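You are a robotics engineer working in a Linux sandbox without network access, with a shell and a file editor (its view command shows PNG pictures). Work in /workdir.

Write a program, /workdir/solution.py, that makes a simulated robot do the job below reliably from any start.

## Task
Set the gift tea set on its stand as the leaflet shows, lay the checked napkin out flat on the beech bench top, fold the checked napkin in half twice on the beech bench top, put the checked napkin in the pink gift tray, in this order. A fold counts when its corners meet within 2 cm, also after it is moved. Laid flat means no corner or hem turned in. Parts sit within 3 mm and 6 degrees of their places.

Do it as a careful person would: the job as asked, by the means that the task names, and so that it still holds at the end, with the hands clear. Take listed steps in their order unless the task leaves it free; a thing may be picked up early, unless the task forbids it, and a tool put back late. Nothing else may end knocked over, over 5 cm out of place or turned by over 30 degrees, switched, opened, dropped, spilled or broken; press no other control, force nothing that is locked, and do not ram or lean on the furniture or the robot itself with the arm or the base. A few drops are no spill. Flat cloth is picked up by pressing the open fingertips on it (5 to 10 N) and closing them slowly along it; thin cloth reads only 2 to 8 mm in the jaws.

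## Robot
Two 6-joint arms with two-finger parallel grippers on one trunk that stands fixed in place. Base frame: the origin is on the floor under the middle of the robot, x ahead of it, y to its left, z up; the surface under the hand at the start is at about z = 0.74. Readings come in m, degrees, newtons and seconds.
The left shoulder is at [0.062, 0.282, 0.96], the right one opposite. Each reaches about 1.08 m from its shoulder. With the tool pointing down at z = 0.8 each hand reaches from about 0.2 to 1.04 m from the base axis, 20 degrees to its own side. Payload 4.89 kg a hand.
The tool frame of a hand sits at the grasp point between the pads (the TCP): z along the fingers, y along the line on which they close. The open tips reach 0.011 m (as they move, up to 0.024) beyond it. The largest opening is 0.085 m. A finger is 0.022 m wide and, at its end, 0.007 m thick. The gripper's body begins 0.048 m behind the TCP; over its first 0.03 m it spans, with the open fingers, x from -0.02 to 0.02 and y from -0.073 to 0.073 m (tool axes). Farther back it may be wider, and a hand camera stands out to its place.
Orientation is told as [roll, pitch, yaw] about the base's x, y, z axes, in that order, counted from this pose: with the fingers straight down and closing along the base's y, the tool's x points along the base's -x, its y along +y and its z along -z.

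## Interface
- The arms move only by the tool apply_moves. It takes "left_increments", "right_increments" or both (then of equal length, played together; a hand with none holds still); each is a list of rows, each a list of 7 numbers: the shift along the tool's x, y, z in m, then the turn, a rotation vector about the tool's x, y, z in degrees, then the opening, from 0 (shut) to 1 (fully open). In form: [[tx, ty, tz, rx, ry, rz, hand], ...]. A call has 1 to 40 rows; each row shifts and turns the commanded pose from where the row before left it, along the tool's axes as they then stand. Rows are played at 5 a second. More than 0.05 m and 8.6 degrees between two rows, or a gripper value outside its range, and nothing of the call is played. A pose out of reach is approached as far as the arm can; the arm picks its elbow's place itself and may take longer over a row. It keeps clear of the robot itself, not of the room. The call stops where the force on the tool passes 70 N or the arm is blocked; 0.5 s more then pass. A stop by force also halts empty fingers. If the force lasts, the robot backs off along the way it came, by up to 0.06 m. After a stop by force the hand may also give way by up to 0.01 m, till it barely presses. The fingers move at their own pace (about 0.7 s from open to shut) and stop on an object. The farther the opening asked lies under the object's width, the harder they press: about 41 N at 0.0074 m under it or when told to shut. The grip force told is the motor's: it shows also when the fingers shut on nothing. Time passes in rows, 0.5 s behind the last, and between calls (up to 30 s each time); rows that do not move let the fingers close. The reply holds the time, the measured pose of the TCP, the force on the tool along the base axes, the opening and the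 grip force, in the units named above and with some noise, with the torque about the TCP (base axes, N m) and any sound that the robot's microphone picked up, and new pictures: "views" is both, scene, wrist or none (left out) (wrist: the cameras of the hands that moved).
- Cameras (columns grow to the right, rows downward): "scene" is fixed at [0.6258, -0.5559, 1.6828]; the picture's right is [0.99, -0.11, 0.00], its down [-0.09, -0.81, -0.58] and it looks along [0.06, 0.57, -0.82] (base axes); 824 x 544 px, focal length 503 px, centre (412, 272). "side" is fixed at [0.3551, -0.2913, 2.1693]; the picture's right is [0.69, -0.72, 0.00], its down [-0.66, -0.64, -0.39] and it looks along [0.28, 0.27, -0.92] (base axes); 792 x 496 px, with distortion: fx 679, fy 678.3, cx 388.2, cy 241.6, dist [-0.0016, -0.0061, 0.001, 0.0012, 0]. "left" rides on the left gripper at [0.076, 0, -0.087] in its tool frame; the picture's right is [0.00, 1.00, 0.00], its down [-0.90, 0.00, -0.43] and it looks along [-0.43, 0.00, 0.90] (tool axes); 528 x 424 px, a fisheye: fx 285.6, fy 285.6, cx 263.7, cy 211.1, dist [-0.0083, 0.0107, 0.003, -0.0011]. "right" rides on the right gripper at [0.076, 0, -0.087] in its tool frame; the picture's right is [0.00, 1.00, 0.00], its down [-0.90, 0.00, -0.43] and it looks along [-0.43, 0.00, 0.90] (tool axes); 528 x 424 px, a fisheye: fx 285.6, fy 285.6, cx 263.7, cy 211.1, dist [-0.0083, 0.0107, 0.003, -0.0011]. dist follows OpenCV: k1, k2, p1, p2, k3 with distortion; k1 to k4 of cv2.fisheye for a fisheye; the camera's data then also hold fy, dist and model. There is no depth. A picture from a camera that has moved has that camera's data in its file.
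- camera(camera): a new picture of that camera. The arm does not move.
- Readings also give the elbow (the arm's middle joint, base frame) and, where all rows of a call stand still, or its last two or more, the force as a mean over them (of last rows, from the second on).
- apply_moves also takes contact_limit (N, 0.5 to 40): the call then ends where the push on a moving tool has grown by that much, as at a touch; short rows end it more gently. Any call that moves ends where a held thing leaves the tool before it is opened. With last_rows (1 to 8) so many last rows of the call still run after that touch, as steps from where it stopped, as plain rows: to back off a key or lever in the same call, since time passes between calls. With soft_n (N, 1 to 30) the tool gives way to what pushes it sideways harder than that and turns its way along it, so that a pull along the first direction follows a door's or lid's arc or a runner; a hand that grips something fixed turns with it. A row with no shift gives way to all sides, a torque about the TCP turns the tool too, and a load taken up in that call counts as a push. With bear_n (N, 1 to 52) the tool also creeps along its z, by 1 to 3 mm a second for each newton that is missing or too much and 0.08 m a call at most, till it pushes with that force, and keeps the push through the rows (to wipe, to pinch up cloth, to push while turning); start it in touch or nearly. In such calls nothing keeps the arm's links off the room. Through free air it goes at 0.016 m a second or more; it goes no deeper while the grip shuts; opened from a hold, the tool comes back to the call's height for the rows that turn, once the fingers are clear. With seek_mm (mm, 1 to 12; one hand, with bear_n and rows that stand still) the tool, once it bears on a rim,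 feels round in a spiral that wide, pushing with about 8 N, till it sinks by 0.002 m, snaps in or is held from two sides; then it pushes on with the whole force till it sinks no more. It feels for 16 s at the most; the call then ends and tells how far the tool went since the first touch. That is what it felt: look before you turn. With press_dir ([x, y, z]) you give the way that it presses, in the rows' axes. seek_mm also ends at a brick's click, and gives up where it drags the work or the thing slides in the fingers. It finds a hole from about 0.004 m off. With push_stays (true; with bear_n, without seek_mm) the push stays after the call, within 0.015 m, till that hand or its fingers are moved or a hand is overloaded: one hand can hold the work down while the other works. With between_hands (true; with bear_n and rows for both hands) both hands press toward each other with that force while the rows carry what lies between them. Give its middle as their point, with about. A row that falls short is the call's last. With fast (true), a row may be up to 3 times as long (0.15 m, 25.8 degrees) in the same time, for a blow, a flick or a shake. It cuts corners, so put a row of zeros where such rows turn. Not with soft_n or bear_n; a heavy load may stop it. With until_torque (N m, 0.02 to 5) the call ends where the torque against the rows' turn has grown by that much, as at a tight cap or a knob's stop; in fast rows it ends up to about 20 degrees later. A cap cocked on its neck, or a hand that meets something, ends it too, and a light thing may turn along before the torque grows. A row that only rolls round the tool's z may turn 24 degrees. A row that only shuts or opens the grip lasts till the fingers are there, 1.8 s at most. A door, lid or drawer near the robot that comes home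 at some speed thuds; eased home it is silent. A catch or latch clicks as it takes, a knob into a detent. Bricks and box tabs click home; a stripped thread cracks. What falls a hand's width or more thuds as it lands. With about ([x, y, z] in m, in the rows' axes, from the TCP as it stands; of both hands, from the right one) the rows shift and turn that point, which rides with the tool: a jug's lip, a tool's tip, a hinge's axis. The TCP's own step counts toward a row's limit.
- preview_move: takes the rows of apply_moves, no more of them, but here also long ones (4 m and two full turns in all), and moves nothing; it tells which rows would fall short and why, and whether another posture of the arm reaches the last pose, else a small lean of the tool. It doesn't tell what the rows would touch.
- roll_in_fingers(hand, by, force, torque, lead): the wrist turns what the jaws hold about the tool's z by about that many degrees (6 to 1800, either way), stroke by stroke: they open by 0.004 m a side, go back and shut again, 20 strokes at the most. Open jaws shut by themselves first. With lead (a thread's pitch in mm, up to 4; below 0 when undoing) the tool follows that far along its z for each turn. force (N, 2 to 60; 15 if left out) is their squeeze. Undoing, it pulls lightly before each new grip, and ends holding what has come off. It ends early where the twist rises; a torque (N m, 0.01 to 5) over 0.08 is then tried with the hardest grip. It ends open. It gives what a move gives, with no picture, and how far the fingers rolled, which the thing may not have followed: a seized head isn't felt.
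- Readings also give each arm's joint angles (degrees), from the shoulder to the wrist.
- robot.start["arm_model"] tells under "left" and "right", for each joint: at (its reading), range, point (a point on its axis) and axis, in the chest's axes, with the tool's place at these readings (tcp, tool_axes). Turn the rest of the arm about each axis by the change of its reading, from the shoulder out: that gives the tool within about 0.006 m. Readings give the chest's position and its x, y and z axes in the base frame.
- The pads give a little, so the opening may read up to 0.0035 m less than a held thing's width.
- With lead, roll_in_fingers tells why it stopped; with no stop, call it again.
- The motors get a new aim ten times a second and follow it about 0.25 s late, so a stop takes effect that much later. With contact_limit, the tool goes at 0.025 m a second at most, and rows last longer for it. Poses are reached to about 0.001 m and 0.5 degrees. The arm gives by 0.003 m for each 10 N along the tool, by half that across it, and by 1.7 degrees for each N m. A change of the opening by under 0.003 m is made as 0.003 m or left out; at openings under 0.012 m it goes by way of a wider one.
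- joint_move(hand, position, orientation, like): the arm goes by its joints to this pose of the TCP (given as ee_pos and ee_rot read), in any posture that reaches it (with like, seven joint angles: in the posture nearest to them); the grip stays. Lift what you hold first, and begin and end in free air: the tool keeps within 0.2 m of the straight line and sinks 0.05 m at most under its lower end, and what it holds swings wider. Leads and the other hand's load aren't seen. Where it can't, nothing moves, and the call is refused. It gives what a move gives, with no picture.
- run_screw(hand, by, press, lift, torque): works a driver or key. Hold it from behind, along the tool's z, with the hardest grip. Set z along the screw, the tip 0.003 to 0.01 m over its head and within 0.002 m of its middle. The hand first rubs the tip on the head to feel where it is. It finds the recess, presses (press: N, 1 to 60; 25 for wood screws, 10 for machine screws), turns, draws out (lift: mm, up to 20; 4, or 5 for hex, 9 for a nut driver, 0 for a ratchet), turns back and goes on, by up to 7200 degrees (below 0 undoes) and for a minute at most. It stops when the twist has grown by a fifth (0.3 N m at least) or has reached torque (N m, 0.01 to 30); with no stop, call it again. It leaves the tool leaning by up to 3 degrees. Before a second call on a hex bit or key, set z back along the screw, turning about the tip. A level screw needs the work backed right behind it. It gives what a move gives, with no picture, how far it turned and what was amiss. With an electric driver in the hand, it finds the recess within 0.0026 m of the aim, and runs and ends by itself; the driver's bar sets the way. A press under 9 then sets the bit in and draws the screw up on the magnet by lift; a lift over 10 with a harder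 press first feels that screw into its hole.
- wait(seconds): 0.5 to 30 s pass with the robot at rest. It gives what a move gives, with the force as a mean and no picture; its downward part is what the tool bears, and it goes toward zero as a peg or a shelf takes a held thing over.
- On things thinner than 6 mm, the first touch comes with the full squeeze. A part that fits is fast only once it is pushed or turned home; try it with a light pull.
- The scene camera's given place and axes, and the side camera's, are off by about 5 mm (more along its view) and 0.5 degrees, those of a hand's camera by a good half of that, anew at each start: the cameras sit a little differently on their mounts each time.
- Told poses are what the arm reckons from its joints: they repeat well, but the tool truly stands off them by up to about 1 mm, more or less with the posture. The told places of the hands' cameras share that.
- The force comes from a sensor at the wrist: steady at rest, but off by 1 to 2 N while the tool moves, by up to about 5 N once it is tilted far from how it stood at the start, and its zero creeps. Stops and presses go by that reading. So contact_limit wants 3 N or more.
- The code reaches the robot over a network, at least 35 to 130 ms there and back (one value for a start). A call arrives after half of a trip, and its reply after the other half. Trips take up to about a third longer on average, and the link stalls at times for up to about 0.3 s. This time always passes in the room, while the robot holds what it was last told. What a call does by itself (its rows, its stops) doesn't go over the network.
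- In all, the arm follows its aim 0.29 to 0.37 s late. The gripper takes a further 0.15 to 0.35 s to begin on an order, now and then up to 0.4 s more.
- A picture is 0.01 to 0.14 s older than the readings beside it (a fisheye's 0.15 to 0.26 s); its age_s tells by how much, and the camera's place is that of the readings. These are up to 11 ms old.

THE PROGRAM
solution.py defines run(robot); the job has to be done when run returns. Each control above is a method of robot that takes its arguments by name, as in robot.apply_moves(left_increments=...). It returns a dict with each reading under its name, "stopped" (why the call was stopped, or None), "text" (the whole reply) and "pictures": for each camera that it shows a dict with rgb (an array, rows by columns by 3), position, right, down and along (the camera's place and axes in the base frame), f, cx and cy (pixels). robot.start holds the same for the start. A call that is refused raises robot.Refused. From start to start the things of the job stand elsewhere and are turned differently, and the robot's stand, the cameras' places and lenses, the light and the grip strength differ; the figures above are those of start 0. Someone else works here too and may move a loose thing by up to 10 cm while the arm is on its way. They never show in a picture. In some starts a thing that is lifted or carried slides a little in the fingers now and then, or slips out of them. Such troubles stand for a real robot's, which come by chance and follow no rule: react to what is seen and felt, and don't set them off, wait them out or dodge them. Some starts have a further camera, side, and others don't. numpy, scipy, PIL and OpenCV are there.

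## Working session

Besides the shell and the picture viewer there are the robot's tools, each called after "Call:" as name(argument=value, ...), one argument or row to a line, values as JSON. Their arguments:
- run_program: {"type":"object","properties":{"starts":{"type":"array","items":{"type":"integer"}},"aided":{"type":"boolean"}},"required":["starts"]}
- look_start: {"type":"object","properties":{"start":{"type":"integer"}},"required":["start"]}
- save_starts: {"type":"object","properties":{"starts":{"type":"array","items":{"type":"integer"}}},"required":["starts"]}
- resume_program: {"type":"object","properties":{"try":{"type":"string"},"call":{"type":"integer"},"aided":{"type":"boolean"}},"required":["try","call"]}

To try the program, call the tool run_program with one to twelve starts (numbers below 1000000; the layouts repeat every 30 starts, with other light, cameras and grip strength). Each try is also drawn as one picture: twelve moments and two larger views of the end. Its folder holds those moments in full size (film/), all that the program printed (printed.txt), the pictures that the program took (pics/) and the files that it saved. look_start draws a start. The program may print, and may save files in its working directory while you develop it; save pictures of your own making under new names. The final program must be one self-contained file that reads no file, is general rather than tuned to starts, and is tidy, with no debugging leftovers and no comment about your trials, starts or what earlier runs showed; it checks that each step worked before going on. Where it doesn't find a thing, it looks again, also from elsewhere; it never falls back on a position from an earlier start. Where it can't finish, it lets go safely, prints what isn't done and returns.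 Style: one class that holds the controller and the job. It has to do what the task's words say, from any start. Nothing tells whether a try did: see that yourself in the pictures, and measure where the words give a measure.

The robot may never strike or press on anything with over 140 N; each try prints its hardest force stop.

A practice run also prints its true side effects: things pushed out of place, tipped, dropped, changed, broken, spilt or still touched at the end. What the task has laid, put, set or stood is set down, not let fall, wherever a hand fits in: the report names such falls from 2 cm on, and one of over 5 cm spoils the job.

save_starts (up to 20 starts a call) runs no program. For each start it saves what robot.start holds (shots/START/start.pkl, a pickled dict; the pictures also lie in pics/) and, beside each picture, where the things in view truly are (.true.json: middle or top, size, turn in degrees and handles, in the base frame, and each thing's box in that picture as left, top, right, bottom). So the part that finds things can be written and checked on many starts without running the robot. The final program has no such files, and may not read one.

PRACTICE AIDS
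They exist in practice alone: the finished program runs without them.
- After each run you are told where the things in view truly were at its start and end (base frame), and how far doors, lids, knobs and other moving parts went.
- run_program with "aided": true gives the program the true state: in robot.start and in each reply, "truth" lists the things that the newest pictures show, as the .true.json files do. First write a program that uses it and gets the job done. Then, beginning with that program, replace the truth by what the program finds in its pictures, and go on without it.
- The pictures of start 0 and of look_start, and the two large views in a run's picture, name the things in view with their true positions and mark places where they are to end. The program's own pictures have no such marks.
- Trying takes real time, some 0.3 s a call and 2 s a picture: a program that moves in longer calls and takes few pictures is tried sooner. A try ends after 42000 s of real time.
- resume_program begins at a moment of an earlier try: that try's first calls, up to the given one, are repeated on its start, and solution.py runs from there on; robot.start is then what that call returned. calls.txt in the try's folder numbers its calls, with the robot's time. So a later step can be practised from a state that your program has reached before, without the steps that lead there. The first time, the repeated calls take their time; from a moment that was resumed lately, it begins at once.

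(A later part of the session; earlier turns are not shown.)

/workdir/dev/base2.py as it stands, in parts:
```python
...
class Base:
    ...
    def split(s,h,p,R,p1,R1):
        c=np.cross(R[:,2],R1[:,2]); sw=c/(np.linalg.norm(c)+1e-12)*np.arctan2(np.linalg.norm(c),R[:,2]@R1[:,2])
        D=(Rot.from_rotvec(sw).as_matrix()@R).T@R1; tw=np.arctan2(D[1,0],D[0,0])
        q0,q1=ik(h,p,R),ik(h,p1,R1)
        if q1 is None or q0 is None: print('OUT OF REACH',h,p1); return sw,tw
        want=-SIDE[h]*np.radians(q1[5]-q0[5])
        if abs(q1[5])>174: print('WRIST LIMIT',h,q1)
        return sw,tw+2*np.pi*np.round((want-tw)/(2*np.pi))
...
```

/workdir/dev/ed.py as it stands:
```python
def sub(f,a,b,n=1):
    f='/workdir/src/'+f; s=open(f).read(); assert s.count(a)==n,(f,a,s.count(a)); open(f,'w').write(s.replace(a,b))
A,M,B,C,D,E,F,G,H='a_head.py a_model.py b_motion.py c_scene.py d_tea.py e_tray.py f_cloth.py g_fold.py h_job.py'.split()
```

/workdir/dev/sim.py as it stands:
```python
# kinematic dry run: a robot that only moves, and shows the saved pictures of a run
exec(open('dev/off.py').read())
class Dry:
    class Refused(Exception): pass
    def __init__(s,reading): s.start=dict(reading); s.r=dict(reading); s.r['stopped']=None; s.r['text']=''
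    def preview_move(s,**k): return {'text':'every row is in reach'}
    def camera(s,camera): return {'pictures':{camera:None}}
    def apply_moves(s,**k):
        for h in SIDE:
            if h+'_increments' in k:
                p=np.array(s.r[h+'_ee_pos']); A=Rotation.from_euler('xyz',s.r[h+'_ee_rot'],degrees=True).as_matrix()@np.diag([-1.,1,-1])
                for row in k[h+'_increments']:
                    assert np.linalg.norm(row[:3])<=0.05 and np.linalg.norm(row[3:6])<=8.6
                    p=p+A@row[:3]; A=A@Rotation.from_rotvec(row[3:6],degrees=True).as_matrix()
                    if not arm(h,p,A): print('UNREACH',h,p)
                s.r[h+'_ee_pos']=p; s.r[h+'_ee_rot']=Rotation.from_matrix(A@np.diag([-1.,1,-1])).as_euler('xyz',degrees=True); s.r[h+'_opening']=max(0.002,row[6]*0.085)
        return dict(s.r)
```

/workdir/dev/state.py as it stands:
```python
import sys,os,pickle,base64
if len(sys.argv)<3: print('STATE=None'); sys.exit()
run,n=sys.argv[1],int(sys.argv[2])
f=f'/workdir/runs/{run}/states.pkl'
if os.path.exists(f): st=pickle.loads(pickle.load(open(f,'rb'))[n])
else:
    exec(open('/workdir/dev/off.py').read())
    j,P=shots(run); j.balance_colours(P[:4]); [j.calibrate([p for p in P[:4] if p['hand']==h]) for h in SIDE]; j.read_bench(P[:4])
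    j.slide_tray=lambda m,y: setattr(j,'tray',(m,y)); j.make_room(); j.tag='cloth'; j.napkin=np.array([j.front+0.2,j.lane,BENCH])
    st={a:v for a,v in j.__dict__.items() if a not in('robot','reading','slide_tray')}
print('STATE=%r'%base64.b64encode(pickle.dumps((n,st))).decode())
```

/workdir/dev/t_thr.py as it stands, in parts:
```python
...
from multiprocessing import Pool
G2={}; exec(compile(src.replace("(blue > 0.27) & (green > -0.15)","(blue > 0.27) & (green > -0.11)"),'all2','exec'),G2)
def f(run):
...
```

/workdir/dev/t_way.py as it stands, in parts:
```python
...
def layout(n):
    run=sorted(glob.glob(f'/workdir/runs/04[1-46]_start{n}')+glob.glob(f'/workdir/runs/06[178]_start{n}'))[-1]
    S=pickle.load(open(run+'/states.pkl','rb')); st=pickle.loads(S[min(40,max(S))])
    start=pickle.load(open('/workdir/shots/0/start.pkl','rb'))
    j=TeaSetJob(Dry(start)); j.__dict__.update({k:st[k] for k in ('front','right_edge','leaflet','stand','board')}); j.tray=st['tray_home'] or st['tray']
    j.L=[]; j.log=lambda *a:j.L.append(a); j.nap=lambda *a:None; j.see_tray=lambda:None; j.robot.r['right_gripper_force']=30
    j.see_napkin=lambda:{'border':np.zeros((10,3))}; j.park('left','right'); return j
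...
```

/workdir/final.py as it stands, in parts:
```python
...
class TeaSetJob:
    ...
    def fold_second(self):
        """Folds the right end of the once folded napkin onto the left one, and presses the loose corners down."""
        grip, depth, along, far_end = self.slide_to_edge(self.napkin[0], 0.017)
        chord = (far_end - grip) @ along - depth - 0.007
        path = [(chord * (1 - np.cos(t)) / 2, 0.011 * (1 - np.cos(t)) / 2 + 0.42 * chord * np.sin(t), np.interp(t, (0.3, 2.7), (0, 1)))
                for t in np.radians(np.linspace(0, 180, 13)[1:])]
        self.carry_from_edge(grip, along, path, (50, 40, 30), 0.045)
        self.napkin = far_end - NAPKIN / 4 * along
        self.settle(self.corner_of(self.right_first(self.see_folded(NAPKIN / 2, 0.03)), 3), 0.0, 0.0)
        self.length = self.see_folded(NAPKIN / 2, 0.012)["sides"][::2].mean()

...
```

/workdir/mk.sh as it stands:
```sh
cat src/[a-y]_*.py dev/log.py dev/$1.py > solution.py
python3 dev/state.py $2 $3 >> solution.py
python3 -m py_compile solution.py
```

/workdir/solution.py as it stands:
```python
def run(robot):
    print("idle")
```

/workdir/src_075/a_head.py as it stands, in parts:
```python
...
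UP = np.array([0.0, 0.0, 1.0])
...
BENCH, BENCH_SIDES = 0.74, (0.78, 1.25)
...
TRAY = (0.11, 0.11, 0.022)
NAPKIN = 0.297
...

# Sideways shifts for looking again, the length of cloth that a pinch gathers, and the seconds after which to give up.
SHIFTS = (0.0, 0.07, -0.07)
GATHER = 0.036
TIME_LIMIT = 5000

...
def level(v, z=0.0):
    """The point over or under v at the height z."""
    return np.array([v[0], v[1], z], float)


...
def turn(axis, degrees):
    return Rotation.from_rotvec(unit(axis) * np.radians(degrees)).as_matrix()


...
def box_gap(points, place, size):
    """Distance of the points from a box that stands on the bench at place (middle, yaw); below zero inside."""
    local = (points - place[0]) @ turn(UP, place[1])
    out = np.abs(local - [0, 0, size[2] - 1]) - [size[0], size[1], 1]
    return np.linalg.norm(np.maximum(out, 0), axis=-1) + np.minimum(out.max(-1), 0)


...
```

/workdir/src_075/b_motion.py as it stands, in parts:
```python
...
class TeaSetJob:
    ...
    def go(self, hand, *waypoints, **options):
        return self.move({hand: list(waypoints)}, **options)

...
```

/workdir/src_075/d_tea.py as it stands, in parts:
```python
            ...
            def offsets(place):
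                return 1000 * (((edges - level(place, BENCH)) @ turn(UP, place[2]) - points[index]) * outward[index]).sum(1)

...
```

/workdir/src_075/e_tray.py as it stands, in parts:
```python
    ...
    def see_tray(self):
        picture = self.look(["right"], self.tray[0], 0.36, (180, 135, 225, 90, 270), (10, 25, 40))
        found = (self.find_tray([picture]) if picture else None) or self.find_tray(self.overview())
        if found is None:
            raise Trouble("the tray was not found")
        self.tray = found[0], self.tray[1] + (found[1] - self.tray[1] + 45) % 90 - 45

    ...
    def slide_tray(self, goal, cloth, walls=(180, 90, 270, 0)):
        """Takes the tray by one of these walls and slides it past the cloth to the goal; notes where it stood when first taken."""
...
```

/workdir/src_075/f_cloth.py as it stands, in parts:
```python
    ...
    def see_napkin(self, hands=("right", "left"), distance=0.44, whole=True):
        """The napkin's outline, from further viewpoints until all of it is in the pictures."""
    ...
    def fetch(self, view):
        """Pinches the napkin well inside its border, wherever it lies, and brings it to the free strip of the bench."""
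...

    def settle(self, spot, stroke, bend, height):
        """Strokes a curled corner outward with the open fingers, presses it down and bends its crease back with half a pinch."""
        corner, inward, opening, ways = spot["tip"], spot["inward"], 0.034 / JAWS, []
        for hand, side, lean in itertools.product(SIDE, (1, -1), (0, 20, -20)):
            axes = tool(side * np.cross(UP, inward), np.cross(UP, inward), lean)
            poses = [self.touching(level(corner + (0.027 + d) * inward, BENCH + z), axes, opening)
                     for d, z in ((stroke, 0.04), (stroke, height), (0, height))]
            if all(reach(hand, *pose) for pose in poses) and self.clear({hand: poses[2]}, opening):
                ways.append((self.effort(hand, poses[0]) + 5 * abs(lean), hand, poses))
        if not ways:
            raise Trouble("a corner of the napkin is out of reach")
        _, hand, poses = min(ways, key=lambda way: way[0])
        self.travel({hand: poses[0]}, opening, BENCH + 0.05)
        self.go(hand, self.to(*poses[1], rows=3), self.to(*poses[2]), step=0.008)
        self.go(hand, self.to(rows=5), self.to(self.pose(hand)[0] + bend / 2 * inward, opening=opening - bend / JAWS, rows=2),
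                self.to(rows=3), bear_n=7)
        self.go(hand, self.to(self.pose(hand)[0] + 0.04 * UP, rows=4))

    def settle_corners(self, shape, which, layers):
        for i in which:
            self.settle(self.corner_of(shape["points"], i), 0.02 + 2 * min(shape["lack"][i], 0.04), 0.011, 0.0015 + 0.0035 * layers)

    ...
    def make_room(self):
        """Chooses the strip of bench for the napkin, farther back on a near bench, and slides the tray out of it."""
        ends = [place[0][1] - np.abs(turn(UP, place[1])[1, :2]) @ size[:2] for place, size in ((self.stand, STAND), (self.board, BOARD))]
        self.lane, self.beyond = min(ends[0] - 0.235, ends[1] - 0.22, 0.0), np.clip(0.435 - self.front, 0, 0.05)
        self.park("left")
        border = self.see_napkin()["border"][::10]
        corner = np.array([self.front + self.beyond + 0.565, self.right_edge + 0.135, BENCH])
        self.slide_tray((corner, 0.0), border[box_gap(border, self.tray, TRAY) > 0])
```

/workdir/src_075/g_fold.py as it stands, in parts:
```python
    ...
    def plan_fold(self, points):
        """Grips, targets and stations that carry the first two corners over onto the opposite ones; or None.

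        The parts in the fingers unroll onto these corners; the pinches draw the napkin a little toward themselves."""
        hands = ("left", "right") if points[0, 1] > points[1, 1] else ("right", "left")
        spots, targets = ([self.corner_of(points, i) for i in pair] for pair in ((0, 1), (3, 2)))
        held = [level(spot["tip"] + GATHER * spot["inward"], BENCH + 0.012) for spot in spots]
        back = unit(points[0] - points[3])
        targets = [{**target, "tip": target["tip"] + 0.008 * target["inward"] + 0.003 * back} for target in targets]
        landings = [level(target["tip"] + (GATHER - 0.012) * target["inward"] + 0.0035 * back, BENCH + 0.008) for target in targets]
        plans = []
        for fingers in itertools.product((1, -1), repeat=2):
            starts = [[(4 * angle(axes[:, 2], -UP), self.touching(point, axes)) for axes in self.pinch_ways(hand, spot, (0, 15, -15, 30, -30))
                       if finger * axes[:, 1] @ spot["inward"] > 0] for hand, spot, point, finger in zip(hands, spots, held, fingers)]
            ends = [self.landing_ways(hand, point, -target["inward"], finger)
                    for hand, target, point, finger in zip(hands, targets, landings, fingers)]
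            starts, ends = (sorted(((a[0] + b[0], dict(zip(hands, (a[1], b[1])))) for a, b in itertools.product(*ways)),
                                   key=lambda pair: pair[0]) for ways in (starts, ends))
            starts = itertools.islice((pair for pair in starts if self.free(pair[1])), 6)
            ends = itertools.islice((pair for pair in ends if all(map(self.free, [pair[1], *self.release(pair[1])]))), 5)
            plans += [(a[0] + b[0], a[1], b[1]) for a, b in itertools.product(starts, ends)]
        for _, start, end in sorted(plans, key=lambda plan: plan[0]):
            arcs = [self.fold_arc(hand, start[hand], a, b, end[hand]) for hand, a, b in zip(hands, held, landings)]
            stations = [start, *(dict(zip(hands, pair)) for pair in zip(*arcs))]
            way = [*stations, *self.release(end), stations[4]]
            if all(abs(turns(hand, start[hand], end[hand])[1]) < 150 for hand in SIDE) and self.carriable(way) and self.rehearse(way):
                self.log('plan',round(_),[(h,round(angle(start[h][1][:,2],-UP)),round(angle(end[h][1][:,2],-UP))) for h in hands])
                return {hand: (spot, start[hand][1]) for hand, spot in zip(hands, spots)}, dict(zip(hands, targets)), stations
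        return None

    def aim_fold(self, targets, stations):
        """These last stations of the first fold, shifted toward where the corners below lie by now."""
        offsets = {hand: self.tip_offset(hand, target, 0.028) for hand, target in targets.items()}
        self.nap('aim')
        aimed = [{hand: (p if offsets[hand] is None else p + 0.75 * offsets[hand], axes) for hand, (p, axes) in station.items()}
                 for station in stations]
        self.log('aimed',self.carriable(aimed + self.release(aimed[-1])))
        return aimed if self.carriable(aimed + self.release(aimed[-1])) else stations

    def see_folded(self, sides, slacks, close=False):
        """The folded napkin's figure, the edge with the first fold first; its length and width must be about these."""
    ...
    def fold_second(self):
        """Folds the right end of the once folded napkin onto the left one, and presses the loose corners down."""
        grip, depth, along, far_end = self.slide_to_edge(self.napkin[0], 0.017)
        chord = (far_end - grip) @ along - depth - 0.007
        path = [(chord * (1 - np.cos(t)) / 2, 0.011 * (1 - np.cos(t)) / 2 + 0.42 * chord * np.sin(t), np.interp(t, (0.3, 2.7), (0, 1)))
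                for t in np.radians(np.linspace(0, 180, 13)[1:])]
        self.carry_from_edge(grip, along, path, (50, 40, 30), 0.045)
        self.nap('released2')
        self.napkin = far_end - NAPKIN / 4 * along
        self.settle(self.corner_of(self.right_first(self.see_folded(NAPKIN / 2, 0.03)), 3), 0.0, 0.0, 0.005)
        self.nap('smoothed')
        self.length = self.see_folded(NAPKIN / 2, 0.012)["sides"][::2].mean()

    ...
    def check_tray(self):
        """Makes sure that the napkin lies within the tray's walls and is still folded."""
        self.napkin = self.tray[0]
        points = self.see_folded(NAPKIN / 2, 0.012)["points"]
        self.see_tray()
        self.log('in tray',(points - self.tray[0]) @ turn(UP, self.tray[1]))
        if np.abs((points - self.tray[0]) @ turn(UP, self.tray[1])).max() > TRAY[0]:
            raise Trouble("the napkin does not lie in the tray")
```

```bash
cd /workdir && cat > /tmp/e.py <<'E'
exec(open('dev/ed.py').read())
sub(C,"(blue > 0.27) & (green > -0.15)","(blue > 0.27) & (green > -0.11)")
sub(F,'''and slides the tray out of it."""''','''and slides the empty tray out of it."""''')
sub(F,'''        border = self.see_napkin()["border"][::10]
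        corner = np.array([self.front + self.beyond + 0.565, self.right_edge + 0.135, BENCH])
''','''        view, corner = self.see_napkin(), np.array([self.front + self.beyond + 0.565, self.right_edge + 0.135, BENCH])
        if box_gap(view["middle"], self.tray, TRAY) < 0:
            self.slide_tray((corner - [0.2, 0, 0], 0.0), np.zeros((0, 3)))
            self.fetch(self.see_napkin())
            view = self.see_napkin()
        border = view["border"][::10]
''')
sub(F,"def settle(self, spot, stroke, bend, height):","def settle(self, spot, stroke, bend, layers=1):")
sub(F,"for d, z in ((stroke, 0.04), (stroke, height), (0, height))]","for d, z in ((stroke, 0.04), (stroke, 0.0015 + 0.0035 * layers), (0, 0.0035 + 0.0015 * layers))]")
sub(F,"0.011, 0.0015 + 0.0035 * layers)","0.011, layers)")
sub(G,"3), 0.0, 0.0, 0.005)","3), 0.0, 0.0)")
sub(G,'''        landings = [level(target["tip"] + (GATHER - 0.012) * target["inward"] + 0.0035 * back, BENCH + 0.008) for target in targets]''',
'''        landings = [level(target["tip"] + UNROLL[hand] * target["inward"] + 0.0035 * back, BENCH + 0.008)
                    for hand, target in zip(hands, targets)]''')
sub(G,"p + 0.75 * offsets[hand]","p + offsets[hand]")
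sub(A,'''# Sideways shifts for looking again, the length of cloth that a pinch gathers, and the seconds after which to give up.
SHIFTS = (0.0, 0.07, -0.07)
GATHER = 0.036
TIME_LIMIT''','''# The length of cloth that a pinch gathers, and how far of it unrolls beyond the fingers when they let go.
GATHER = 0.036
UNROLL = {"left": 0.0185, "right": 0.023}

# Sideways shifts for looking again, and the seconds after which to give up.
SHIFTS = (0.0, 0.07, -0.07)
TIME_LIMIT''')
sub(A,"how far of it unrolls","how much of it unrolls")
sub(G,'''        points = self.see_folded(NAPKIN / 2, 0.012)["points"]
        self.see_tray()''','''        try:
            points = self.see_folded(NAPKIN / 2 - 0.002, 0.0105)["points"]
        except Trouble:
            points = self.see_folded(NAPKIN / 2, 0.0105, close=True)["points"]
        self.see_tray()''')
E
python3 /tmp/e.py; cat > dev/t_fetch.py <<'E'
exec(open('dev/t_way.py').read().split('def true_leaf')[0])
def f(n):
    j=layout(n); out=[]; t=time.time(); F,R=j.front,j.right_edge; j.make_room(); corner=j.tray[0]
    j.tray=(np.array([F+0.1,R+0.25,BENCH]),0.0)
    try:
        j.slide_tray((corner-[0.2,0,0],0.0),np.zeros((0,3))); c=j.tray[0]
        g=np.arange(-0.07,0.07,0.00125); inner=np.array([c+[u,v,0.002] for u in g for v in g]); e=np.arange(-.075,.075,.001)
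        border=np.array([c+turn(UP,a)@[0.075,v,0.002] for a in (0,90,180,270) for v in e])
        j.fetch({'inner':inner,'border':border}); l=[a for a in j.L if a[0]=='fetch'][-1]; out.append('%s %s'%((l[1]-c).round(3)[:2],l[2:]))
        j.slide_tray((corner,0.0),np.zeros((0,3)))
    except Trouble as e: out.append('!! '+str(e))
    return '%2d F%.2f R%.2f lane %.2f %s %.0fs'%(n,F,R,j.lane,' | '.join(out),time.time()-t)
if __name__=='__main__':
  with Pool(2) as pool:
    for l in pool.imap(f,range(30)): print(l)
E
OMP_NUM_THREADS=1 python3 dev/t_fetch.py; cat dev/m7.py
```

```text
def main(j):
    if not STATE: return j.run()
    j.tag='cloth'; j.leniency=0; j.length=getattr(j,'length',None) or 0.1485
    for s in globals().get('VARIANT',{}).get('steps',['pack_napkin','return_tray']): getattr(j,s)()
    j.nap('end')multiprocessing.pool.RemoteTraceback: 
"""
Traceback (most recent call last):
  File "/workdir/dev/t_fetch.py", line 3, in f
    j=layout(n); out=[]; t=time.time(); F,R=j.front,j.right_edge; j.make_room(); corner=j.tray[0]
                                                                  ~~~~~~~~~~~^^
  File "all", line 1734, in make_room
KeyError: 'middle'
"""

The above exception was the direct cause of the following exception:

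Traceback (most recent call last):
  File "/workdir/dev/t_fetch.py", line 15, in <module>
    for l in pool.imap(f,range(30)): print(l)
             ~~~~~~~~~^^^^^^^^^^^^^
KeyError: 'middle'
```

```bash
cd /workdir && grep -n "see_napkin" dev/t_way.py dev/t_flow.py | cut -c1-260
```

```text
dev/t_way.py:10:    j.see_napkin=lambda:{'border':np.zeros((10,3))}; j.park('left','right'); return j
dev/t_flow.py:9:    j.see_napkin=view; j.outline=view; j.nap=lambda *a:0; j.shoot=lambda h:1
```

```bash
cd /workdir && sed -i "s/lambda:{'border':np.zeros((10,3))}/lambda:{'border':np.zeros((10,3)),'middle':np.zeros(3)}/" dev/t_way.py && OMP_NUM_THREADS=1 python3 dev/t_fetch.py; cat dev/t_flow.py | head -14 | cut -c1-300; OMP_NUM_THREADS=1 python3 dev/t_flow.py 2>&1 | tail -32 | cut -c1-150
```

```text
 0 F0.44 R-0.38 lane -0.04 [-0.002  0.003] (0, 'right', 180) 3s
 1 F0.44 R-0.48 lane -0.08 [-0.002  0.003] (0, 'right', 180) 3s
 2 F0.29 R-0.48 lane -0.09 [-0.002  0.003] (0, 'right', 180) 3s
 3 F0.34 R-0.43 lane -0.04 [-0.002  0.003] (0, 'right', 180) 3s
 4 F0.39 R-0.38 lane -0.10 [-0.002  0.003] (0, 'right', 180) 3s
 5 F0.44 R-0.43 lane -0.04 [-0.002  0.003] (0, 'right', 180) 3s
 6 F0.34 R-0.43 lane -0.11 [-0.002  0.003] (0, 'right', 180) 3s
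 7 F0.44 R-0.33 lane 0.00 [-0.002  0.003] (0, 'right', 180) 3s
 8 F0.39 R-0.38 lane -0.06 [-0.002  0.003] (0, 'right', 180) 3s
 9 F0.34 R-0.53 lane -0.20 [-0.002  0.003] (0, 'right', 180) 3s
10 F0.34 R-0.48 lane -0.11 [-0.002  0.003] (0, 'right', 180) 3s
11 F0.44 R-0.38 lane -0.01 [-0.002  0.003] (0, 'right', 180) 3s
12 F0.44 R-0.48 lane -0.20 [-0.002  0.003] (0, 'right', 180) 3s
13 F0.44 R-0.43 lane -0.06 [-0.002  0.003] (0, 'right', 180) 3s
14 F0.34 R-0.38 lane 0.00 [-0.002  0.003] (0, 'right', 180) 3s
15 F0.34 R-0.48 lane -0.09 [-0.002  0.003] (0, 'right', 180) 3s
16 F0.29 R-0.38 lane -0.01 [-0.002  0.003] (0, 'right', 180) 3s
17 F0.44 R-0.33 lane 0.00 [-0.002  0.003] (0, 'right', 180) 3s
18 F0.39 R-0.48 lane -0.09 [-0.002  0.003] (0, 'right', 180) 3s
19 F0.29 R-0.53 lane -0.18 [-0.002  0.003] (0, 'right', 180) 3s
20 F0.34 R-0.48 lane -0.10 [-0.002  0.003] (0, 'right', 180) 3s
21 F0.44 R-0.43 lane -0.04 [-0.002  0.003] (0, 'right', 180) 3s
22 F0.29 R-0.53 lane -0.14 [-0.002  0.003] (0, 'right', 180) 3s
23 F0.39 R-0.53 lane -0.14 [-0.002  0.003] (0, 'right', 180) 3s
24 F0.44 R-0.38 lane -0.03 [-0.002  0.003] (0, 'right', 180) 3s
25 F0.39 R-0.33 lane -0.02 [-0.002  0.003] (0, 'right', 180) 3s
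26 F0.39 R-0.48 lane -0.09 [-0.002  0.003] (0, 'right', 180) 3s
27 F0.29 R-0.48 lane -0.15 [-0.002  0.003] (0, 'right', 180) 3s
28 F0.34 R-0.53 lane -0.14 [-0.002  0.003] (0, 'right', 180) 3s
29 F0.34 R-0.43 lane -0.08 [-0.002  0.003] (0, 'right', 180) 3s
exec(open('dev/t_way.py').read().split('def true_leaf')[0])
def f(n):
    j=layout(n); F,R=j.front,j.right_edge; j.make_room(); j.reading['time_s']=j.robot.r['time_s']=0; S={'c':np.array([F+0.2+j.beyond,j.lane,BENCH+0.002]),'h':np.array([0.1485,0.1485])}
    def view(*a,**k):
        c,h=S['c'],S['h']; P=[c+[u*h[0],v*h[1],0] for u,v in ((-1,-1),(1,-1),(1,1),(-1,1))]
        for p in P: p[1]=max(p[1],R)
        b=np.vstack([np.linspace(a,e,int(1000*np.linalg.norm(a-e)),endpoint=False) for a,e in zip(P,P[1:]+P[:1])]); j.napkin=level(b.mean(0),BENCH)
        return {'border':b,'area':4*h[0]*h[1],'middle':j.napkin,'cut':[]}
    j.see_napkin=view; j.outline=view; j.nap=lambda *a:0; j.shoot=lambda h:1
    let_go,shove,carry=j.let_go,j.shove,j.carry_from_edge
    def lg(*a):
        let_go(*a)
        if S['h'][0]>0.1: S['h'][0]/=2; S['c'][0]-=S['h'][0]
    def sh(p,d,g,gd): shove(p,d,g,gd); S['c'][:2]+=(g-p)[:2]
0 True ['preview', 'tray way', 'tray grip', 'area', 'close', 'flat', 'preview', 'plan', 'offset', 'offset', 'pinched', 'offset', 'offset', 'aimed', 'f
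['0 True [', '1 True [', '2 True [', '3 True [', '4 True [', '5 True [', '6 True [', '7 True [', '8 True [', '9 True [', '10 True ', '11 True ', '12 T
[]
```

```bash
cd /workdir && rm -rf src_077 && cp -r src src_077 && sh mk.sh m7 && tail -3 solution.py
```

```text
    for s in globals().get('VARIANT',{}).get('steps',['pack_napkin','return_tray']): getattr(j,s)()
    j.nap('end')
STATE=None
```

Call:
run_program(
  starts=[100,109,110,90,92,95,96,97,99,102,111,117],
  aided=true,
)

```text
start 100: the program ran to its end; ended at 1529 s after 786 calls; force stops 1, the hardest at 307 N; side effects: ts cup0 on the floor; pressed on beech bench with the arm or base; picture: runs/077_start100/film.png
truly, at the start (base frame, m): tea set stand middle [0.451, 0.258, 0.747], turned -87.0 degrees; gift teapot middle [0.583, 0.314, 0.777], turned -1.0 degrees; coiled teapot lid middle [0.655, 0.184, 0.759], turned -87.0 degrees; gift teacup middle [0.667, 0.13, 0.764], turned 126.0 degrees; gift teacup middle [0.654, 0.352, 0.764], turned 75.0 degrees; gift teacup middle [0.539, 0.202, 0.757], turned -61.0 degrees; gift teacup middle [0.722, 0.238, 0.752], turned 105.0 degrees; checked napkin middle [0.605, -0.021, 0.757], its own corners [[0.552, -0.023, 0.742], [0.643, -0.092, 0.742], [0.718, -0.012, 0.741], [0.515, 0.076, 0.741]], 33% lying open; beech bench top top [0.73, 0.145, 0.74], turned -90.0 degrees; tray top [0.493, -0.258, 0.744], turned -90.0 degrees; board of tea things middle [0.62, 0.234, 0.746], turned -87.0 degrees; pink gift tray middle [0.493, -0.258, 0.751], turned -90.0 degrees; tea set leaflet middle [0.958, 0.188, 0.873], turned -75.0 degrees
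truly, at the end (base frame, m): tea set stand middle [0.467, 0.27, 0.747], turned -82.0 degrees; gift teapot middle [0.491, 0.269, 0.774], turned -81.0 degrees; coiled teapot lid middle [0.49, 0.272, 0.8], turned -148.0 degrees; gift teacup middle [0.674, 0.468, 0.011], turned 18.0 degrees; gift teacup middle [0.432, 0.289, 0.761], turned -80.0 degrees; gift teacup middle [0.425, 0.336, 0.761], turned -82.0 degrees; gift teacup middle [0.446, 0.193, 0.761], turned -81.0 degrees; checked napkin middle [0.605, -0.021, 0.757], its own corners [[0.552, -0.023, 0.742], [0.643, -0.092, 0.742], [0.718, -0.012, 0.741], [0.515, 0.076, 0.741]], 33% lying open; beech bench top top [0.73, 0.145, 0.74], turned -90.0 degrees; tray top [0.493, -0.258, 0.744], turned -90.0 degrees; pink gift tray middle [0.493, -0.258, 0.751], turned -90.0 degrees
Not done: the tea set is not on its stand, and the napkin is not folded (the cup could not be set in its place).

start 109: the program ran to its end; ended at 5144 s after 2798 calls; force stops 5, the hardest at 113 N; side effects: none; picture: runs/077_start109/film.png
truly, at the start (base frame, m): tea set stand middle [0.37, 0.16, 0.747], turned -87.0 degrees; gift teapot middle [0.672, 0.07, 0.756], turned 71.0 degrees; coiled teapot lid middle [0.602, 0.143, 0.759], turned -90.0 degrees; gift teacup middle [0.601, 0.212, 0.764], turned -160.0 degrees; gift teacup middle [0.533, 0.206, 0.764], turned -1.0 degrees; gift teacup middle [0.651, 0.316, 0.758], turned -141.0 degrees; gift teacup middle [0.534, 0.142, 0.764], turned -44.0 degrees; checked napkin middle [0.527, -0.059, 0.76], its own corners [[0.471, -0.066, 0.741], [0.57, -0.075, 0.741], [0.639, -0.041, 0.741], [0.446, 0.038, 0.741]], 28% lying open; beech bench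 top top [0.68, 0.095, 0.74], turned -90.0 degrees; tray top [0.482, -0.384, 0.744], turned -82.0 degrees; board of tea things middle [0.57, 0.195, 0.746], turned -90.0 degrees; pink gift tray middle [0.482, -0.384, 0.751], turned -82.0 degrees; tea set leaflet middle [0.872, 0.0, 0.873], turned -104.0 degrees
truly, at the end (base frame, m): tea set stand middle [0.37, 0.16, 0.747], turned -87.0 degrees; gift teapot middle [0.395, 0.156, 0.774], turned -87.0 degrees; coiled teapot lid middle [0.394, 0.161, 0.8], turned -171.0 degrees; gift teacup middle [0.339, 0.133, 0.761], turned -86.0 degrees; gift teacup middle [0.335, 0.229, 0.761], turned -85.0 degrees; gift teacup middle [0.342, 0.084, 0.761], turned -87.0 degrees; gift teacup middle [0.337, 0.181, 0.761], turned -87.0 degrees; checked napkin middle [0.393, -0.166, 0.741], its own corners [[0.325, -0.308, 0.752], [0.57, -0.175, 0.752], [0.396, 0.025, 0.752], [0.28, -0.174, 0.672]], 75% lying open; beech bench top top [0.68, 0.095, 0.74], turned -90.0 degrees; tray top [0.482, -0.382, 0.744], turned -82.0 degrees; pink gift tray middle [0.482, -0.382, 0.751], turned -82.0 degrees; board of tea things middle [0.57, 0.195, 0.746], turned -90.0 degrees
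Not done: the napkin is not folded and in the tray (the napkin could not be laid flat).

start 110: the program ran to its end; ended at 1222 s after 567 calls; force stops 0; side effects: none; picture: runs/077_start110/film.png
truly, at the start (base frame, m): tea set stand middle [0.458, 0.328, 0.747], turned -87.0 degrees; gift teapot middle [0.738, 0.288, 0.76], turned 87.0 degrees; coiled teapot lid middle [0.663, 0.191, 0.759], turned -86.0 degrees; gift teacup middle [0.614, 0.327, 0.764], turned 114.0 degrees; gift teacup middle [0.562, 0.287, 0.764], turned -66.0 degrees; gift teacup middle [0.614, 0.201, 0.764], turned 175.0 degrees; gift teacup middle [0.572, 0.124, 0.764], turned 140.0 degrees; checked napkin middle [0.558, -0.032, 0.757], its own corners [[0.489, -0.031, 0.741], [0.582, -0.063, 0.746], [0.638, -0.058, 0.741], [0.493, 0.08, 0.741]], 29% lying open; beech bench top top [0.73, 0.145, 0.74], turned -90.0 degrees; tray top [0.558, -0.318, 0.744], turned -87.0 degrees; board of tea things middle [0.627, 0.24, 0.746], turned -86.0 degrees; pink gift tray middle [0.558, -0.318, 0.751], turned -87.0 degrees; tea set leaflet middle [0.908, 0.074, 0.873], turned -105.0 degrees
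truly, at the end (base frame, m): tea set stand middle [0.458, 0.328, 0.747], turned -87.0 degrees; gift teapot middle [0.482, 0.325, 0.774], turned -86.0 degrees; coiled teapot lid middle [0.482, 0.33, 0.8], turned -174.0 degrees; gift teacup middle [0.424, 0.349, 0.761], turned -85.0 degrees; gift teacup middle [0.423, 0.397, 0.761], turned -87.0 degrees; gift teacup middle [0.429, 0.301, 0.761], turned -86.0 degrees; gift teacup middle [0.431, 0.253, 0.761], turned -85.0 degrees; checked napkin middle [0.566, -0.316, 0.749], its own corners [[0.5, -0.377, 0.757], [0.507, -0.382, 0.748], [0.529, -0.389, 0.747], [0.498, -0.382, 0.745]], 25% lying open; beech bench top top [0.73, 0.145, 0.74], turned -90.0 degrees; tray top [0.56, -0.319, 0.744], turned -87.0 degrees; pink gift tray middle [0.56, -0.319, 0.751], turned -87.0 degrees; board of tea things middle [0.627, 0.24, 0.746], turned -86.0 degrees

start 90: the program ran to its end; ended at 989 s after 442 calls; force stops 0; side effects: none; picture: runs/077_start90/film.png
truly, at the start (base frame, m): tea set stand middle [0.565, 0.295, 0.747], turned -86.0 degrees; gift teapot middle [0.808, 0.175, 0.757], turned 9.0 degrees; coiled teapot lid middle [0.752, 0.293, 0.759], turned -90.0 degrees; gift teacup middle [0.757, 0.474, 0.756], turned 49.0 degrees; gift teacup middle [0.673, 0.411, 0.764], turned -32.0 degrees; gift teacup middle [0.68, 0.241, 0.764], turned -102.0 degrees; gift teacup middle [0.789, 0.416, 0.764], turned 83.0 degrees; checked napkin middle [0.654, 0.094, 0.761], its own corners [[0.59, 0.073, 0.74], [0.684, 0.013, 0.745], [0.765, 0.105, 0.741], [0.559, 0.181, 0.741]], 34% lying open; beech bench top top [0.83, 0.245, 0.74], turned -90.0 degrees; tray top [0.625, -0.258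, 0.744], turned -87.0 degrees; board of tea things middle [0.72, 0.345, 0.746], turned -90.0 degrees; pink gift tray middle [0.625, -0.258, 0.751], turned -87.0 degrees
truly, at the end (base frame, m): tea set stand middle [0.565, 0.295, 0.747], turned -86.0 degrees; gift teapot middle [0.59, 0.292, 0.774], turned -85.0 degrees; coiled teapot lid middle [0.589, 0.296, 0.8], turned 171.0 degrees; gift teacup middle [0.534, 0.268, 0.761], turned -88.0 degrees; gift teacup middle [0.529, 0.364, 0.761], turned -89.0 degrees; gift teacup middle [0.532, 0.316, 0.761], turned -86.0 degrees; gift teacup middle [0.538, 0.22, 0.761], turned -86.0 degrees; checked napkin middle [0.627, -0.255, 0.747], its own corners [[0.562, -0.323, 0.754], [0.567, -0.322, 0.746], [0.561, -0.322, 0.745], [0.563, -0.319, 0.755]], 26% lying open; beech bench top top [0.83, 0.245, 0.74], turned -90.0 degrees; tray top [0.625, -0.259, 0.744], turned -87.0 degrees; pink gift tray middle [0.625, -0.259, 0.751], turned -87.0 degrees; board of tea things middle [0.72, 0.345, 0.746], turned -90.0 degrees

start 92: the program ran to its end; ended at 1430 s after 635 calls; force stops 0; side effects: none; picture: runs/077_start92/film.png
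truly, at the start (base frame, m): tea set stand middle [0.374, 0.34, 0.747], turned 99.0 degrees; gift teapot middle [0.643, 0.269, 0.777], turned -91.0 degrees; coiled teapot lid middle [0.614, 0.198, 0.759], turned -86.0 degrees; gift teacup middle [0.528, 0.294, 0.764], turned 89.0 degrees; gift teacup middle [0.592, 0.355, 0.764], turned -99.0 degrees; gift teacup middle [0.544, 0.217, 0.764], turned -86.0 degrees; gift teacup middle [0.569, 0.121, 0.758], turned 29.0 degrees; checked napkin middle [0.611, -0.058, 0.757], its own corners [[0.561, -0.061, 0.741], [0.651, -0.089, 0.741], [0.717, -0.043, 0.741], [0.518, 0.034, 0.741]], 31% lying open; beech bench top top [0.68, 0.145, 0.74], turned -90.0 degrees; tray top [0.445, -0.334, 0.744], turned -85.0 degrees; pink gift tray middle [0.445, -0.334, 0.751], turned -85.0 degrees; board of tea things middle [0.578, 0.248, 0.746], turned -86.0 degrees
truly, at the end (base frame, m): tea set stand middle [0.374, 0.34, 0.747], turned 99.0 degrees; gift teapot middle [0.35, 0.342, 0.774], turned 99.0 degrees; coiled teapot lid middle [0.35, 0.337, 0.8], turned 8.0 degrees; gift teacup middle [0.416, 0.276, 0.761], turned 98.0 degrees; gift teacup middle [0.402, 0.369, 0.761], turned 98.0 degrees; gift teacup middle [0.41, 0.322, 0.761], turned 98.0 degrees; gift teacup middle [0.395, 0.417, 0.761], turned 100.0 degrees; checked napkin middle [0.448, -0.331, 0.747], its own corners [[0.39, -0.406, 0.754], [0.391, -0.409, 0.748], [0.395, -0.41, 0.749], [0.395, -0.407, 0.747]], 26% lying open; beech bench top top [0.68, 0.145, 0.74], turned -90.0 degrees; tray top [0.448, -0.335, 0.744], turned -85.0 degrees; pink gift tray middle [0.448, -0.335, 0.751], turned -85.0 degrees; board of tea things middle [0.578, 0.248,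 0.746], turned -86.0 degrees

start 95: the program ran to its end; ended at 937 s after 447 calls; force stops 0; side effects: none; picture: runs/077_start95/film.png
truly, at the start (base frame, m): tea set stand middle [0.555, 0.318, 0.747], turned 87.0 degrees; gift teapot middle [0.745, 0.33, 0.777], turned -89.0 degrees; coiled teapot lid middle [0.747, 0.245, 0.759], turned -89.0 degrees; gift teacup middle [0.758, 0.402, 0.764], turned 76.0 degrees; gift teacup middle [0.674, 0.195, 0.764], turned 164.0 degrees; gift teacup middle [0.82, 0.197, 0.753], turned -83.0 degrees; gift teacup middle [0.657, 0.271, 0.764], turned 132.0 degrees; checked napkin middle [0.707, 0.057, 0.757], its own corners [[0.641, 0.071, 0.741], [0.734, 0.02, 0.746], [0.813, 0.009, 0.741], [0.649, 0.175, 0.741]], 32% lying open; beech bench top top [0.83, 0.195, 0.74], turned -90.0 degrees; tray top [0.643, -0.186, 0.744], turned -101.0 degrees; pink gift tray middle [0.643, -0.186, 0.751], turned -101.0 degrees; board of tea things middle [0.714, 0.296, 0.746], turned -89.0 degrees
truly, at the end (base frame, m): tea set stand middle [0.555, 0.318, 0.747], turned 87.0 degrees; gift teapot middle [0.531, 0.325, 0.774], turned 87.0 degrees; coiled teapot lid middle [0.531, 0.321, 0.8], turned -1.0 degrees; gift teacup middle [0.588, 0.341, 0.761], turned 86.0 degrees; gift teacup middle [0.586, 0.294, 0.761], turned 87.0 degrees; gift teacup middle [0.591, 0.389, 0.761], turned 87.0 degrees; gift teacup middle [0.583, 0.246, 0.761], turned 87.0 degrees; checked napkin middle [0.647, -0.181, 0.747], its own corners [[0.569, -0.233, 0.756], [0.566, -0.235, 0.748], [0.568, -0.234, 0.747], [0.579, -0.236, 0.745]], 26% lying open; beech bench top top [0.83, 0.195, 0.74], turned -90.0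 degrees; tray top [0.644, -0.187, 0.744], turned -101.0 degrees; board of tea things middle [0.714, 0.296, 0.746], turned -89.0 degrees; pink gift tray middle [0.644, -0.187, 0.751], turned -101.0 degrees

start 96: the program ran to its end; ended at 1204 s after 540 calls; force stops 0; side effects: none; picture: runs/077_start96/film.png
truly, at the start (base frame, m): tea set stand middle [0.449, 0.228, 0.747], turned -83.0 degrees; gift teapot middle [0.669, 0.306, 0.777], turned 25.0 degrees; coiled teapot lid middle [0.652, 0.243, 0.759], turned -90.0 degrees; gift teacup middle [0.679, 0.387, 0.764], turned 22.0 degrees; gift teacup middle [0.612, 0.398, 0.764], turned 37.0 degrees; gift teacup middle [0.584, 0.267, 0.764], turned -90.0 degrees; gift teacup middle [0.676, 0.182, 0.764], turned 152.0 degrees; checked napkin middle [0.623, 0.036, 0.759], its own corners [[0.548, 0.037, 0.741], [0.649, -0.01, 0.748], [0.777, 0.048, 0.741], [0.561, 0.136, 0.741]], 32% lying open; beech bench top top [0.73, 0.195, 0.74], turned -90.0 degrees; tray top [0.484, -0.244, 0.744], turned -76.0 degrees; pink gift tray middle [0.484, -0.244, 0.751], turned -76.0 degrees; board of tea things middle [0.62, 0.295, 0.746], turned -90.0 degrees; tea set leaflet middle [0.94, 0.195, 0.873], turned -101.0 degrees
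truly, at the end (base frame, m): tea set stand middle [0.449, 0.228, 0.747], turned -83.0 degrees; gift teapot middle [0.474, 0.226, 0.774], turned -83.0 degrees; coiled teapot lid middle [0.474, 0.231, 0.8], turned -174.0 degrees; gift teacup middle [0.425, 0.152, 0.761], turned -83.0 degrees; gift teacup middle [0.415, 0.247, 0.761], turned -84.0 degrees; gift teacup middle [0.409, 0.294, 0.761], turned -83.0 degrees; gift teacup middle [0.42, 0.199, 0.761], turned -84.0 degrees; checked napkin middle [0.488, -0.238, 0.748], its own corners [[0.437, -0.322, 0.748], [0.449, -0.318, 0.745], [0.441, -0.311, 0.754], [0.443, -0.312, 0.753]], 26% lying open; beech bench top top [0.73, 0.195, 0.74], turned -90.0 degrees; tray top [0.484, -0.244, 0.744], turned -77.0 degrees; pink gift tray middle [0.484, -0.244, 0.751], turned -77.0 degrees; board of tea things middle [0.62, 0.295, 0.746], turned -90.0 degrees

start 97: the program ran to its end; ended at 886 s after 312 calls; force stops 0; side effects: none; picture: runs/077_start97/film.png
truly, at the start (base frame, m): tea set stand middle [0.527, 0.438, 0.747], turned -99.0 degrees; gift teapot middle [0.864, 0.464, 0.761], turned -101.0 degrees; coiled teapot lid middle [0.826, 0.34, 0.748], turned -32.0 degrees; gift teacup middle [0.637, 0.512, 0.757], turned 57.0 degrees; gift teacup middle [0.789, 0.286, 0.764], turned 132.0 degrees; gift teacup middle [0.669, 0.371, 0.764], turned -177.0 degrees; gift teacup middle [0.745, 0.34, 0.764], turned -179.0 degrees; checked napkin middle [0.661, 0.104, 0.758], its own corners [[0.612, 0.091, 0.743], [0.716, 0.054, 0.741], [0.759, 0.141, 0.741], [0.572, 0.182, 0.741]], 27% lying open; beech bench top top [0.83, 0.295, 0.74], turned -90.0 degrees; tray top [0.655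, -0.168, 0.744], turned -84.0 degrees; pink gift tray middle [0.655, -0.168, 0.751], turned -84.0 degrees; board of tea things middle [0.72, 0.395, 0.746], turned -90.0 degrees
truly, at the end (base frame, m): tea set stand middle [0.527, 0.438, 0.747], turned -99.0 degrees; gift teapot middle [0.908, 0.43, 0.756], turned -102.0 degrees; coiled teapot lid middle [0.826, 0.34, 0.748], turned -32.0 degrees; gift teacup middle [0.637, 0.512, 0.757], turned 57.0 degrees; gift teacup middle [0.789, 0.286, 0.764], turned 132.0 degrees; gift teacup middle [0.669, 0.371, 0.764], turned -177.0 degrees; gift teacup middle [0.745, 0.34, 0.764], turned -179.0 degrees; checked napkin middle [0.661, 0.104, 0.758], its own corners [[0.612, 0.091, 0.743], [0.716, 0.054, 0.741], [0.759, 0.141, 0.741], [0.572, 0.182, 0.741]], 27% lying open; beech bench top top [0.83, 0.295, 0.74], turned -90.0 degrees; tray top [0.655, -0.168, 0.744], turned -84.0 degrees; board of tea things middle [0.72, 0.395, 0.746], turned -90.0 degrees; pink gift tray middle [0.655, -0.168, 0.751], turned -84.0 degrees
Not done: the tea set is not on its stand, and the napkin is not folded (the pot could not be set in its place).

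start 99: the program ran to its end; ended at 1018 s after 458 calls; force stops 0; side effects: none; picture: runs/077_start99/film.png
truly, at the start (base frame, m): tea set stand middle [0.433, 0.153, 0.747], turned 115.0 degrees; gift teapot middle [0.682, 0.272, 0.777], turned 20.0 degrees; coiled teapot lid middle [0.652, 0.143, 0.759], turned -90.0 degrees; gift teacup middle [0.555, 0.307, 0.764], turned -30.0 degrees; gift teacup middle [0.584, 0.225, 0.764], turned -90.0 degrees; gift teacup middle [0.584, 0.167, 0.764], turned -90.0 degrees; gift teacup middle [0.618, 0.065, 0.757], turned 177.0 degrees; checked napkin middle [0.648, -0.046, 0.759], its own corners [[0.584, -0.036, 0.741], [0.679, -0.081, 0.75], [0.748, -0.087, 0.741], [0.585, 0.063, 0.741]], 29% lying open; beech bench top top [0.73, 0.095, 0.74], turned -90.0 degrees; tray top [0.523, -0.307, 0.744], turned -82.0 degrees; pink gift tray middle [0.523, -0.307, 0.751], turned -82.0 degrees; board of tea things middle [0.62, 0.195, 0.746], turned -90.0 degrees
truly, at the end (base frame, m): tea set stand middle [0.433, 0.153, 0.747], turned 115.0 degrees; gift teapot middle [0.409, 0.147, 0.774], turned 115.0 degrees; coiled teapot lid middle [0.41, 0.142, 0.8], turned 20.0 degrees; gift teacup middle [0.452, 0.189, 0.761], turned 115.0 degrees; gift teacup middle [0.472, 0.146, 0.761], turned 117.0 degrees; gift teacup middle [0.491, 0.102, 0.761], turned 116.0 degrees; gift teacup middle [0.431, 0.233, 0.761], turned 113.0 degrees; checked napkin middle [0.527, -0.302, 0.747], its own corners [[0.471, -0.375, 0.751], [0.469, -0.373, 0.751], [0.467, -0.374, 0.745], [0.467, -0.377, 0.746]], 26% lying open; beech bench top top [0.73, 0.095, 0.74], turned -90.0 degrees; tray top [0.523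, -0.307, 0.744], turned -82.0 degrees; pink gift tray middle [0.523, -0.307, 0.751], turned -82.0 degrees; board of tea things middle [0.62, 0.195, 0.746], turned -90.0 degrees

start 102: the program ran to its end; ended at 1805 s after 832 calls; force stops 0; side effects: none; picture: runs/077_start102/film.png
truly, at the start (base frame, m): tea set stand middle [0.547, 0.147, 0.747], turned -104.0 degrees; gift teapot middle [0.753, 0.351, 0.777], turned 124.0 degrees; coiled teapot lid middle [0.752, 0.193, 0.759], turned -90.0 degrees; gift teacup middle [0.803, 0.241, 0.757], turned -79.0 degrees; gift teacup middle [0.758, 0.135, 0.764], turned 138.0 degrees; gift teacup middle [0.728, 0.274, 0.764], turned -120.0 degrees; gift teacup middle [0.692, 0.166, 0.764], turned 8.0 degrees; checked napkin middle [0.677, -0.032, 0.755], its own corners [[0.608, -0.026, 0.741], [0.711, -0.066, 0.745], [0.758, -0.066, 0.741], [0.616, 0.077, 0.741]], 30% lying open; beech bench top top [0.83, 0.145, 0.74], turned -90.0 degrees; tray top [0.601, -0.352, 0.744], turned -88.0 degrees; board of tea things middle [0.72, 0.245, 0.746], turned -90.0 degrees; pink gift tray middle [0.601, -0.352, 0.751], turned -88.0 degrees
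truly, at the end (base frame, m): tea set stand middle [0.547, 0.147, 0.747], turned -104.0 degrees; gift teapot middle [0.569, 0.137, 0.774], turned -104.0 degrees; coiled teapot lid middle [0.57, 0.141, 0.8], turned 151.0 degrees; gift teacup middle [0.497, 0.084, 0.761], turned -105.0 degrees; gift teacup middle [0.51, 0.13, 0.761], turned -104.0 degrees; gift teacup middle [0.521, 0.178, 0.761], turned -106.0 degrees; gift teacup middle [0.534, 0.224, 0.761], turned -106.0 degrees; checked napkin middle [0.603, -0.35, 0.747], its own corners [[0.535, -0.41, 0.76], [0.538, -0.417, 0.745], [0.536, -0.419, 0.745], [0.537, -0.413, 0.757]], 25% lying open; beech bench top top [0.83, 0.145, 0.74], turned -90.0 degrees; tray top [0.598, -0.353, 0.744], turned -88.0 degrees; pink gift tray middle [0.598, -0.353, 0.751], turned -88.0 degrees; board of tea things middle [0.72, 0.245, 0.746], turned -90.0 degrees

start 111: the program ran to its end; ended at 911 s after 431 calls; force stops 0; side effects: none; picture: runs/077_start111/film.png
truly, at the start (base frame, m): tea set stand middle [0.573, 0.371, 0.747], turned -89.0 degrees; gift teapot middle [0.785, 0.311, 0.777], turned 174.0 degrees; coiled teapot lid middle [0.752, 0.243, 0.759], turned -90.0 degrees; gift teacup middle [0.783, 0.404, 0.764], turned -130.0 degrees; gift teacup middle [0.688, 0.182, 0.764], turned -102.0 degrees; gift teacup middle [0.668, 0.274, 0.764], turned -180.0 degrees; gift teacup middle [0.758, 0.167, 0.756], turned -106.0 degrees; checked napkin middle [0.628, -0.045, 0.756], its own corners [[0.578, -0.055, 0.741], [0.675, -0.065, 0.741], [0.724, -0.022, 0.741], [0.519, 0.03, 0.741]], 30% lying open; beech bench top top [0.83, 0.195, 0.74], turned -90.0 degrees; tray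 top [0.613, -0.266, 0.744], turned -109.0 degrees; pink gift tray middle [0.613, -0.266, 0.751], turned -109.0 degrees; board of tea things middle [0.72, 0.295, 0.746], turned -90.0 degrees
truly, at the end (base frame, m): tea set stand middle [0.573, 0.371, 0.747], turned -89.0 degrees; gift teapot middle [0.597, 0.367, 0.774], turned -89.0 degrees; coiled teapot lid middle [0.598, 0.373, 0.8], turned -179.0 degrees; gift teacup middle [0.54, 0.393, 0.761], turned -88.0 degrees; gift teacup middle [0.541, 0.345, 0.761], turned -89.0 degrees; gift teacup middle [0.539, 0.441, 0.761], turned -91.0 degrees; gift teacup middle [0.543, 0.296, 0.761], turned -91.0 degrees; checked napkin middle [0.622, -0.26, 0.747], its own corners [[0.54, -0.301, 0.753], [0.537, -0.302, 0.746], [0.538, -0.301, 0.745], [0.539, -0.302, 0.745]], 26% lying open; beech bench top top [0.83, 0.195, 0.74], turned -90.0 degrees; tray top [0.613, -0.266, 0.744], turned -109.0 degrees; pink gift tray middle [0.613, -0.266, 0.751], turned -109.0 degrees; board of tea things middle [0.72, 0.295, 0.746], turned -90.0 degrees

start 117: the program ran to its end; ended at 1902 s after 1248 calls; force stops 0; side effects: none; picture: runs/077_start117/film.png
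truly, at the start (base frame, m): tea set stand middle [0.408, 0.178, 0.747], turned -90.0 degrees; gift teapot middle [0.626, 0.315, 0.777], turned 117.0 degrees; coiled teapot lid middle [0.602, 0.193, 0.759], turned -90.0 degrees; gift teacup middle [0.487, 0.215, 0.756], turned -168.0 degrees; gift teacup middle [0.564, 0.24, 0.764], turned 144.0 degrees; gift teacup middle [0.653, 0.205, 0.757], turned -101.0 degrees; gift teacup middle [0.532, 0.148, 0.764], turned -123.0 degrees; checked napkin middle [0.472, -0.029, 0.757], its own corners [[0.416, -0.048, 0.741], [0.518, -0.054, 0.743], [0.573, -0.01, 0.741], [0.384, 0.059, 0.741]], 29% lying open; beech bench top top [0.68, 0.145, 0.74], turned -90.0 degrees; tray top [0.428, -0.291, 0.744], turned -84.0 degrees; pink gift tray middle [0.428, -0.291, 0.751], turned -84.0 degrees; board of tea things middle [0.57, 0.245, 0.746], turned -90.0 degrees; tea set leaflet middle [0.864, 0.136, 0.873], turned -75.0 degrees
truly, at the end (base frame, m): tea set stand middle [0.408, 0.178, 0.747], turned -90.0 degrees; gift teapot middle [0.433, 0.174, 0.774], turned -90.0 degrees; coiled teapot lid middle [0.433, 0.179, 0.8], turned -165.0 degrees; gift teacup middle [0.376, 0.249, 0.761], turned -91.0 degrees; gift teacup middle [0.376, 0.153, 0.761], turned -90.0 degrees; gift teacup middle [0.375, 0.105, 0.761], turned -91.0 degrees; gift teacup middle [0.376, 0.201, 0.761], turned -91.0 degrees; checked napkin middle [0.432, -0.287, 0.747], its own corners [[0.371, -0.358, 0.754], [0.371, -0.358, 0.747], [0.371, -0.357, 0.747], [0.372, -0.358, 0.746]], 26% lying open; beech bench top top [0.68, 0.145, 0.74], turned -90.0 degrees; tray top [0.427, -0.291, 0.744], turned -85.0 degrees; pink gift tray middle [0.427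, -0.291, 0.751], turned -85.0 degrees; board of tea things middle [0.57, 0.245, 0.746], turned -90.0 degrees
```

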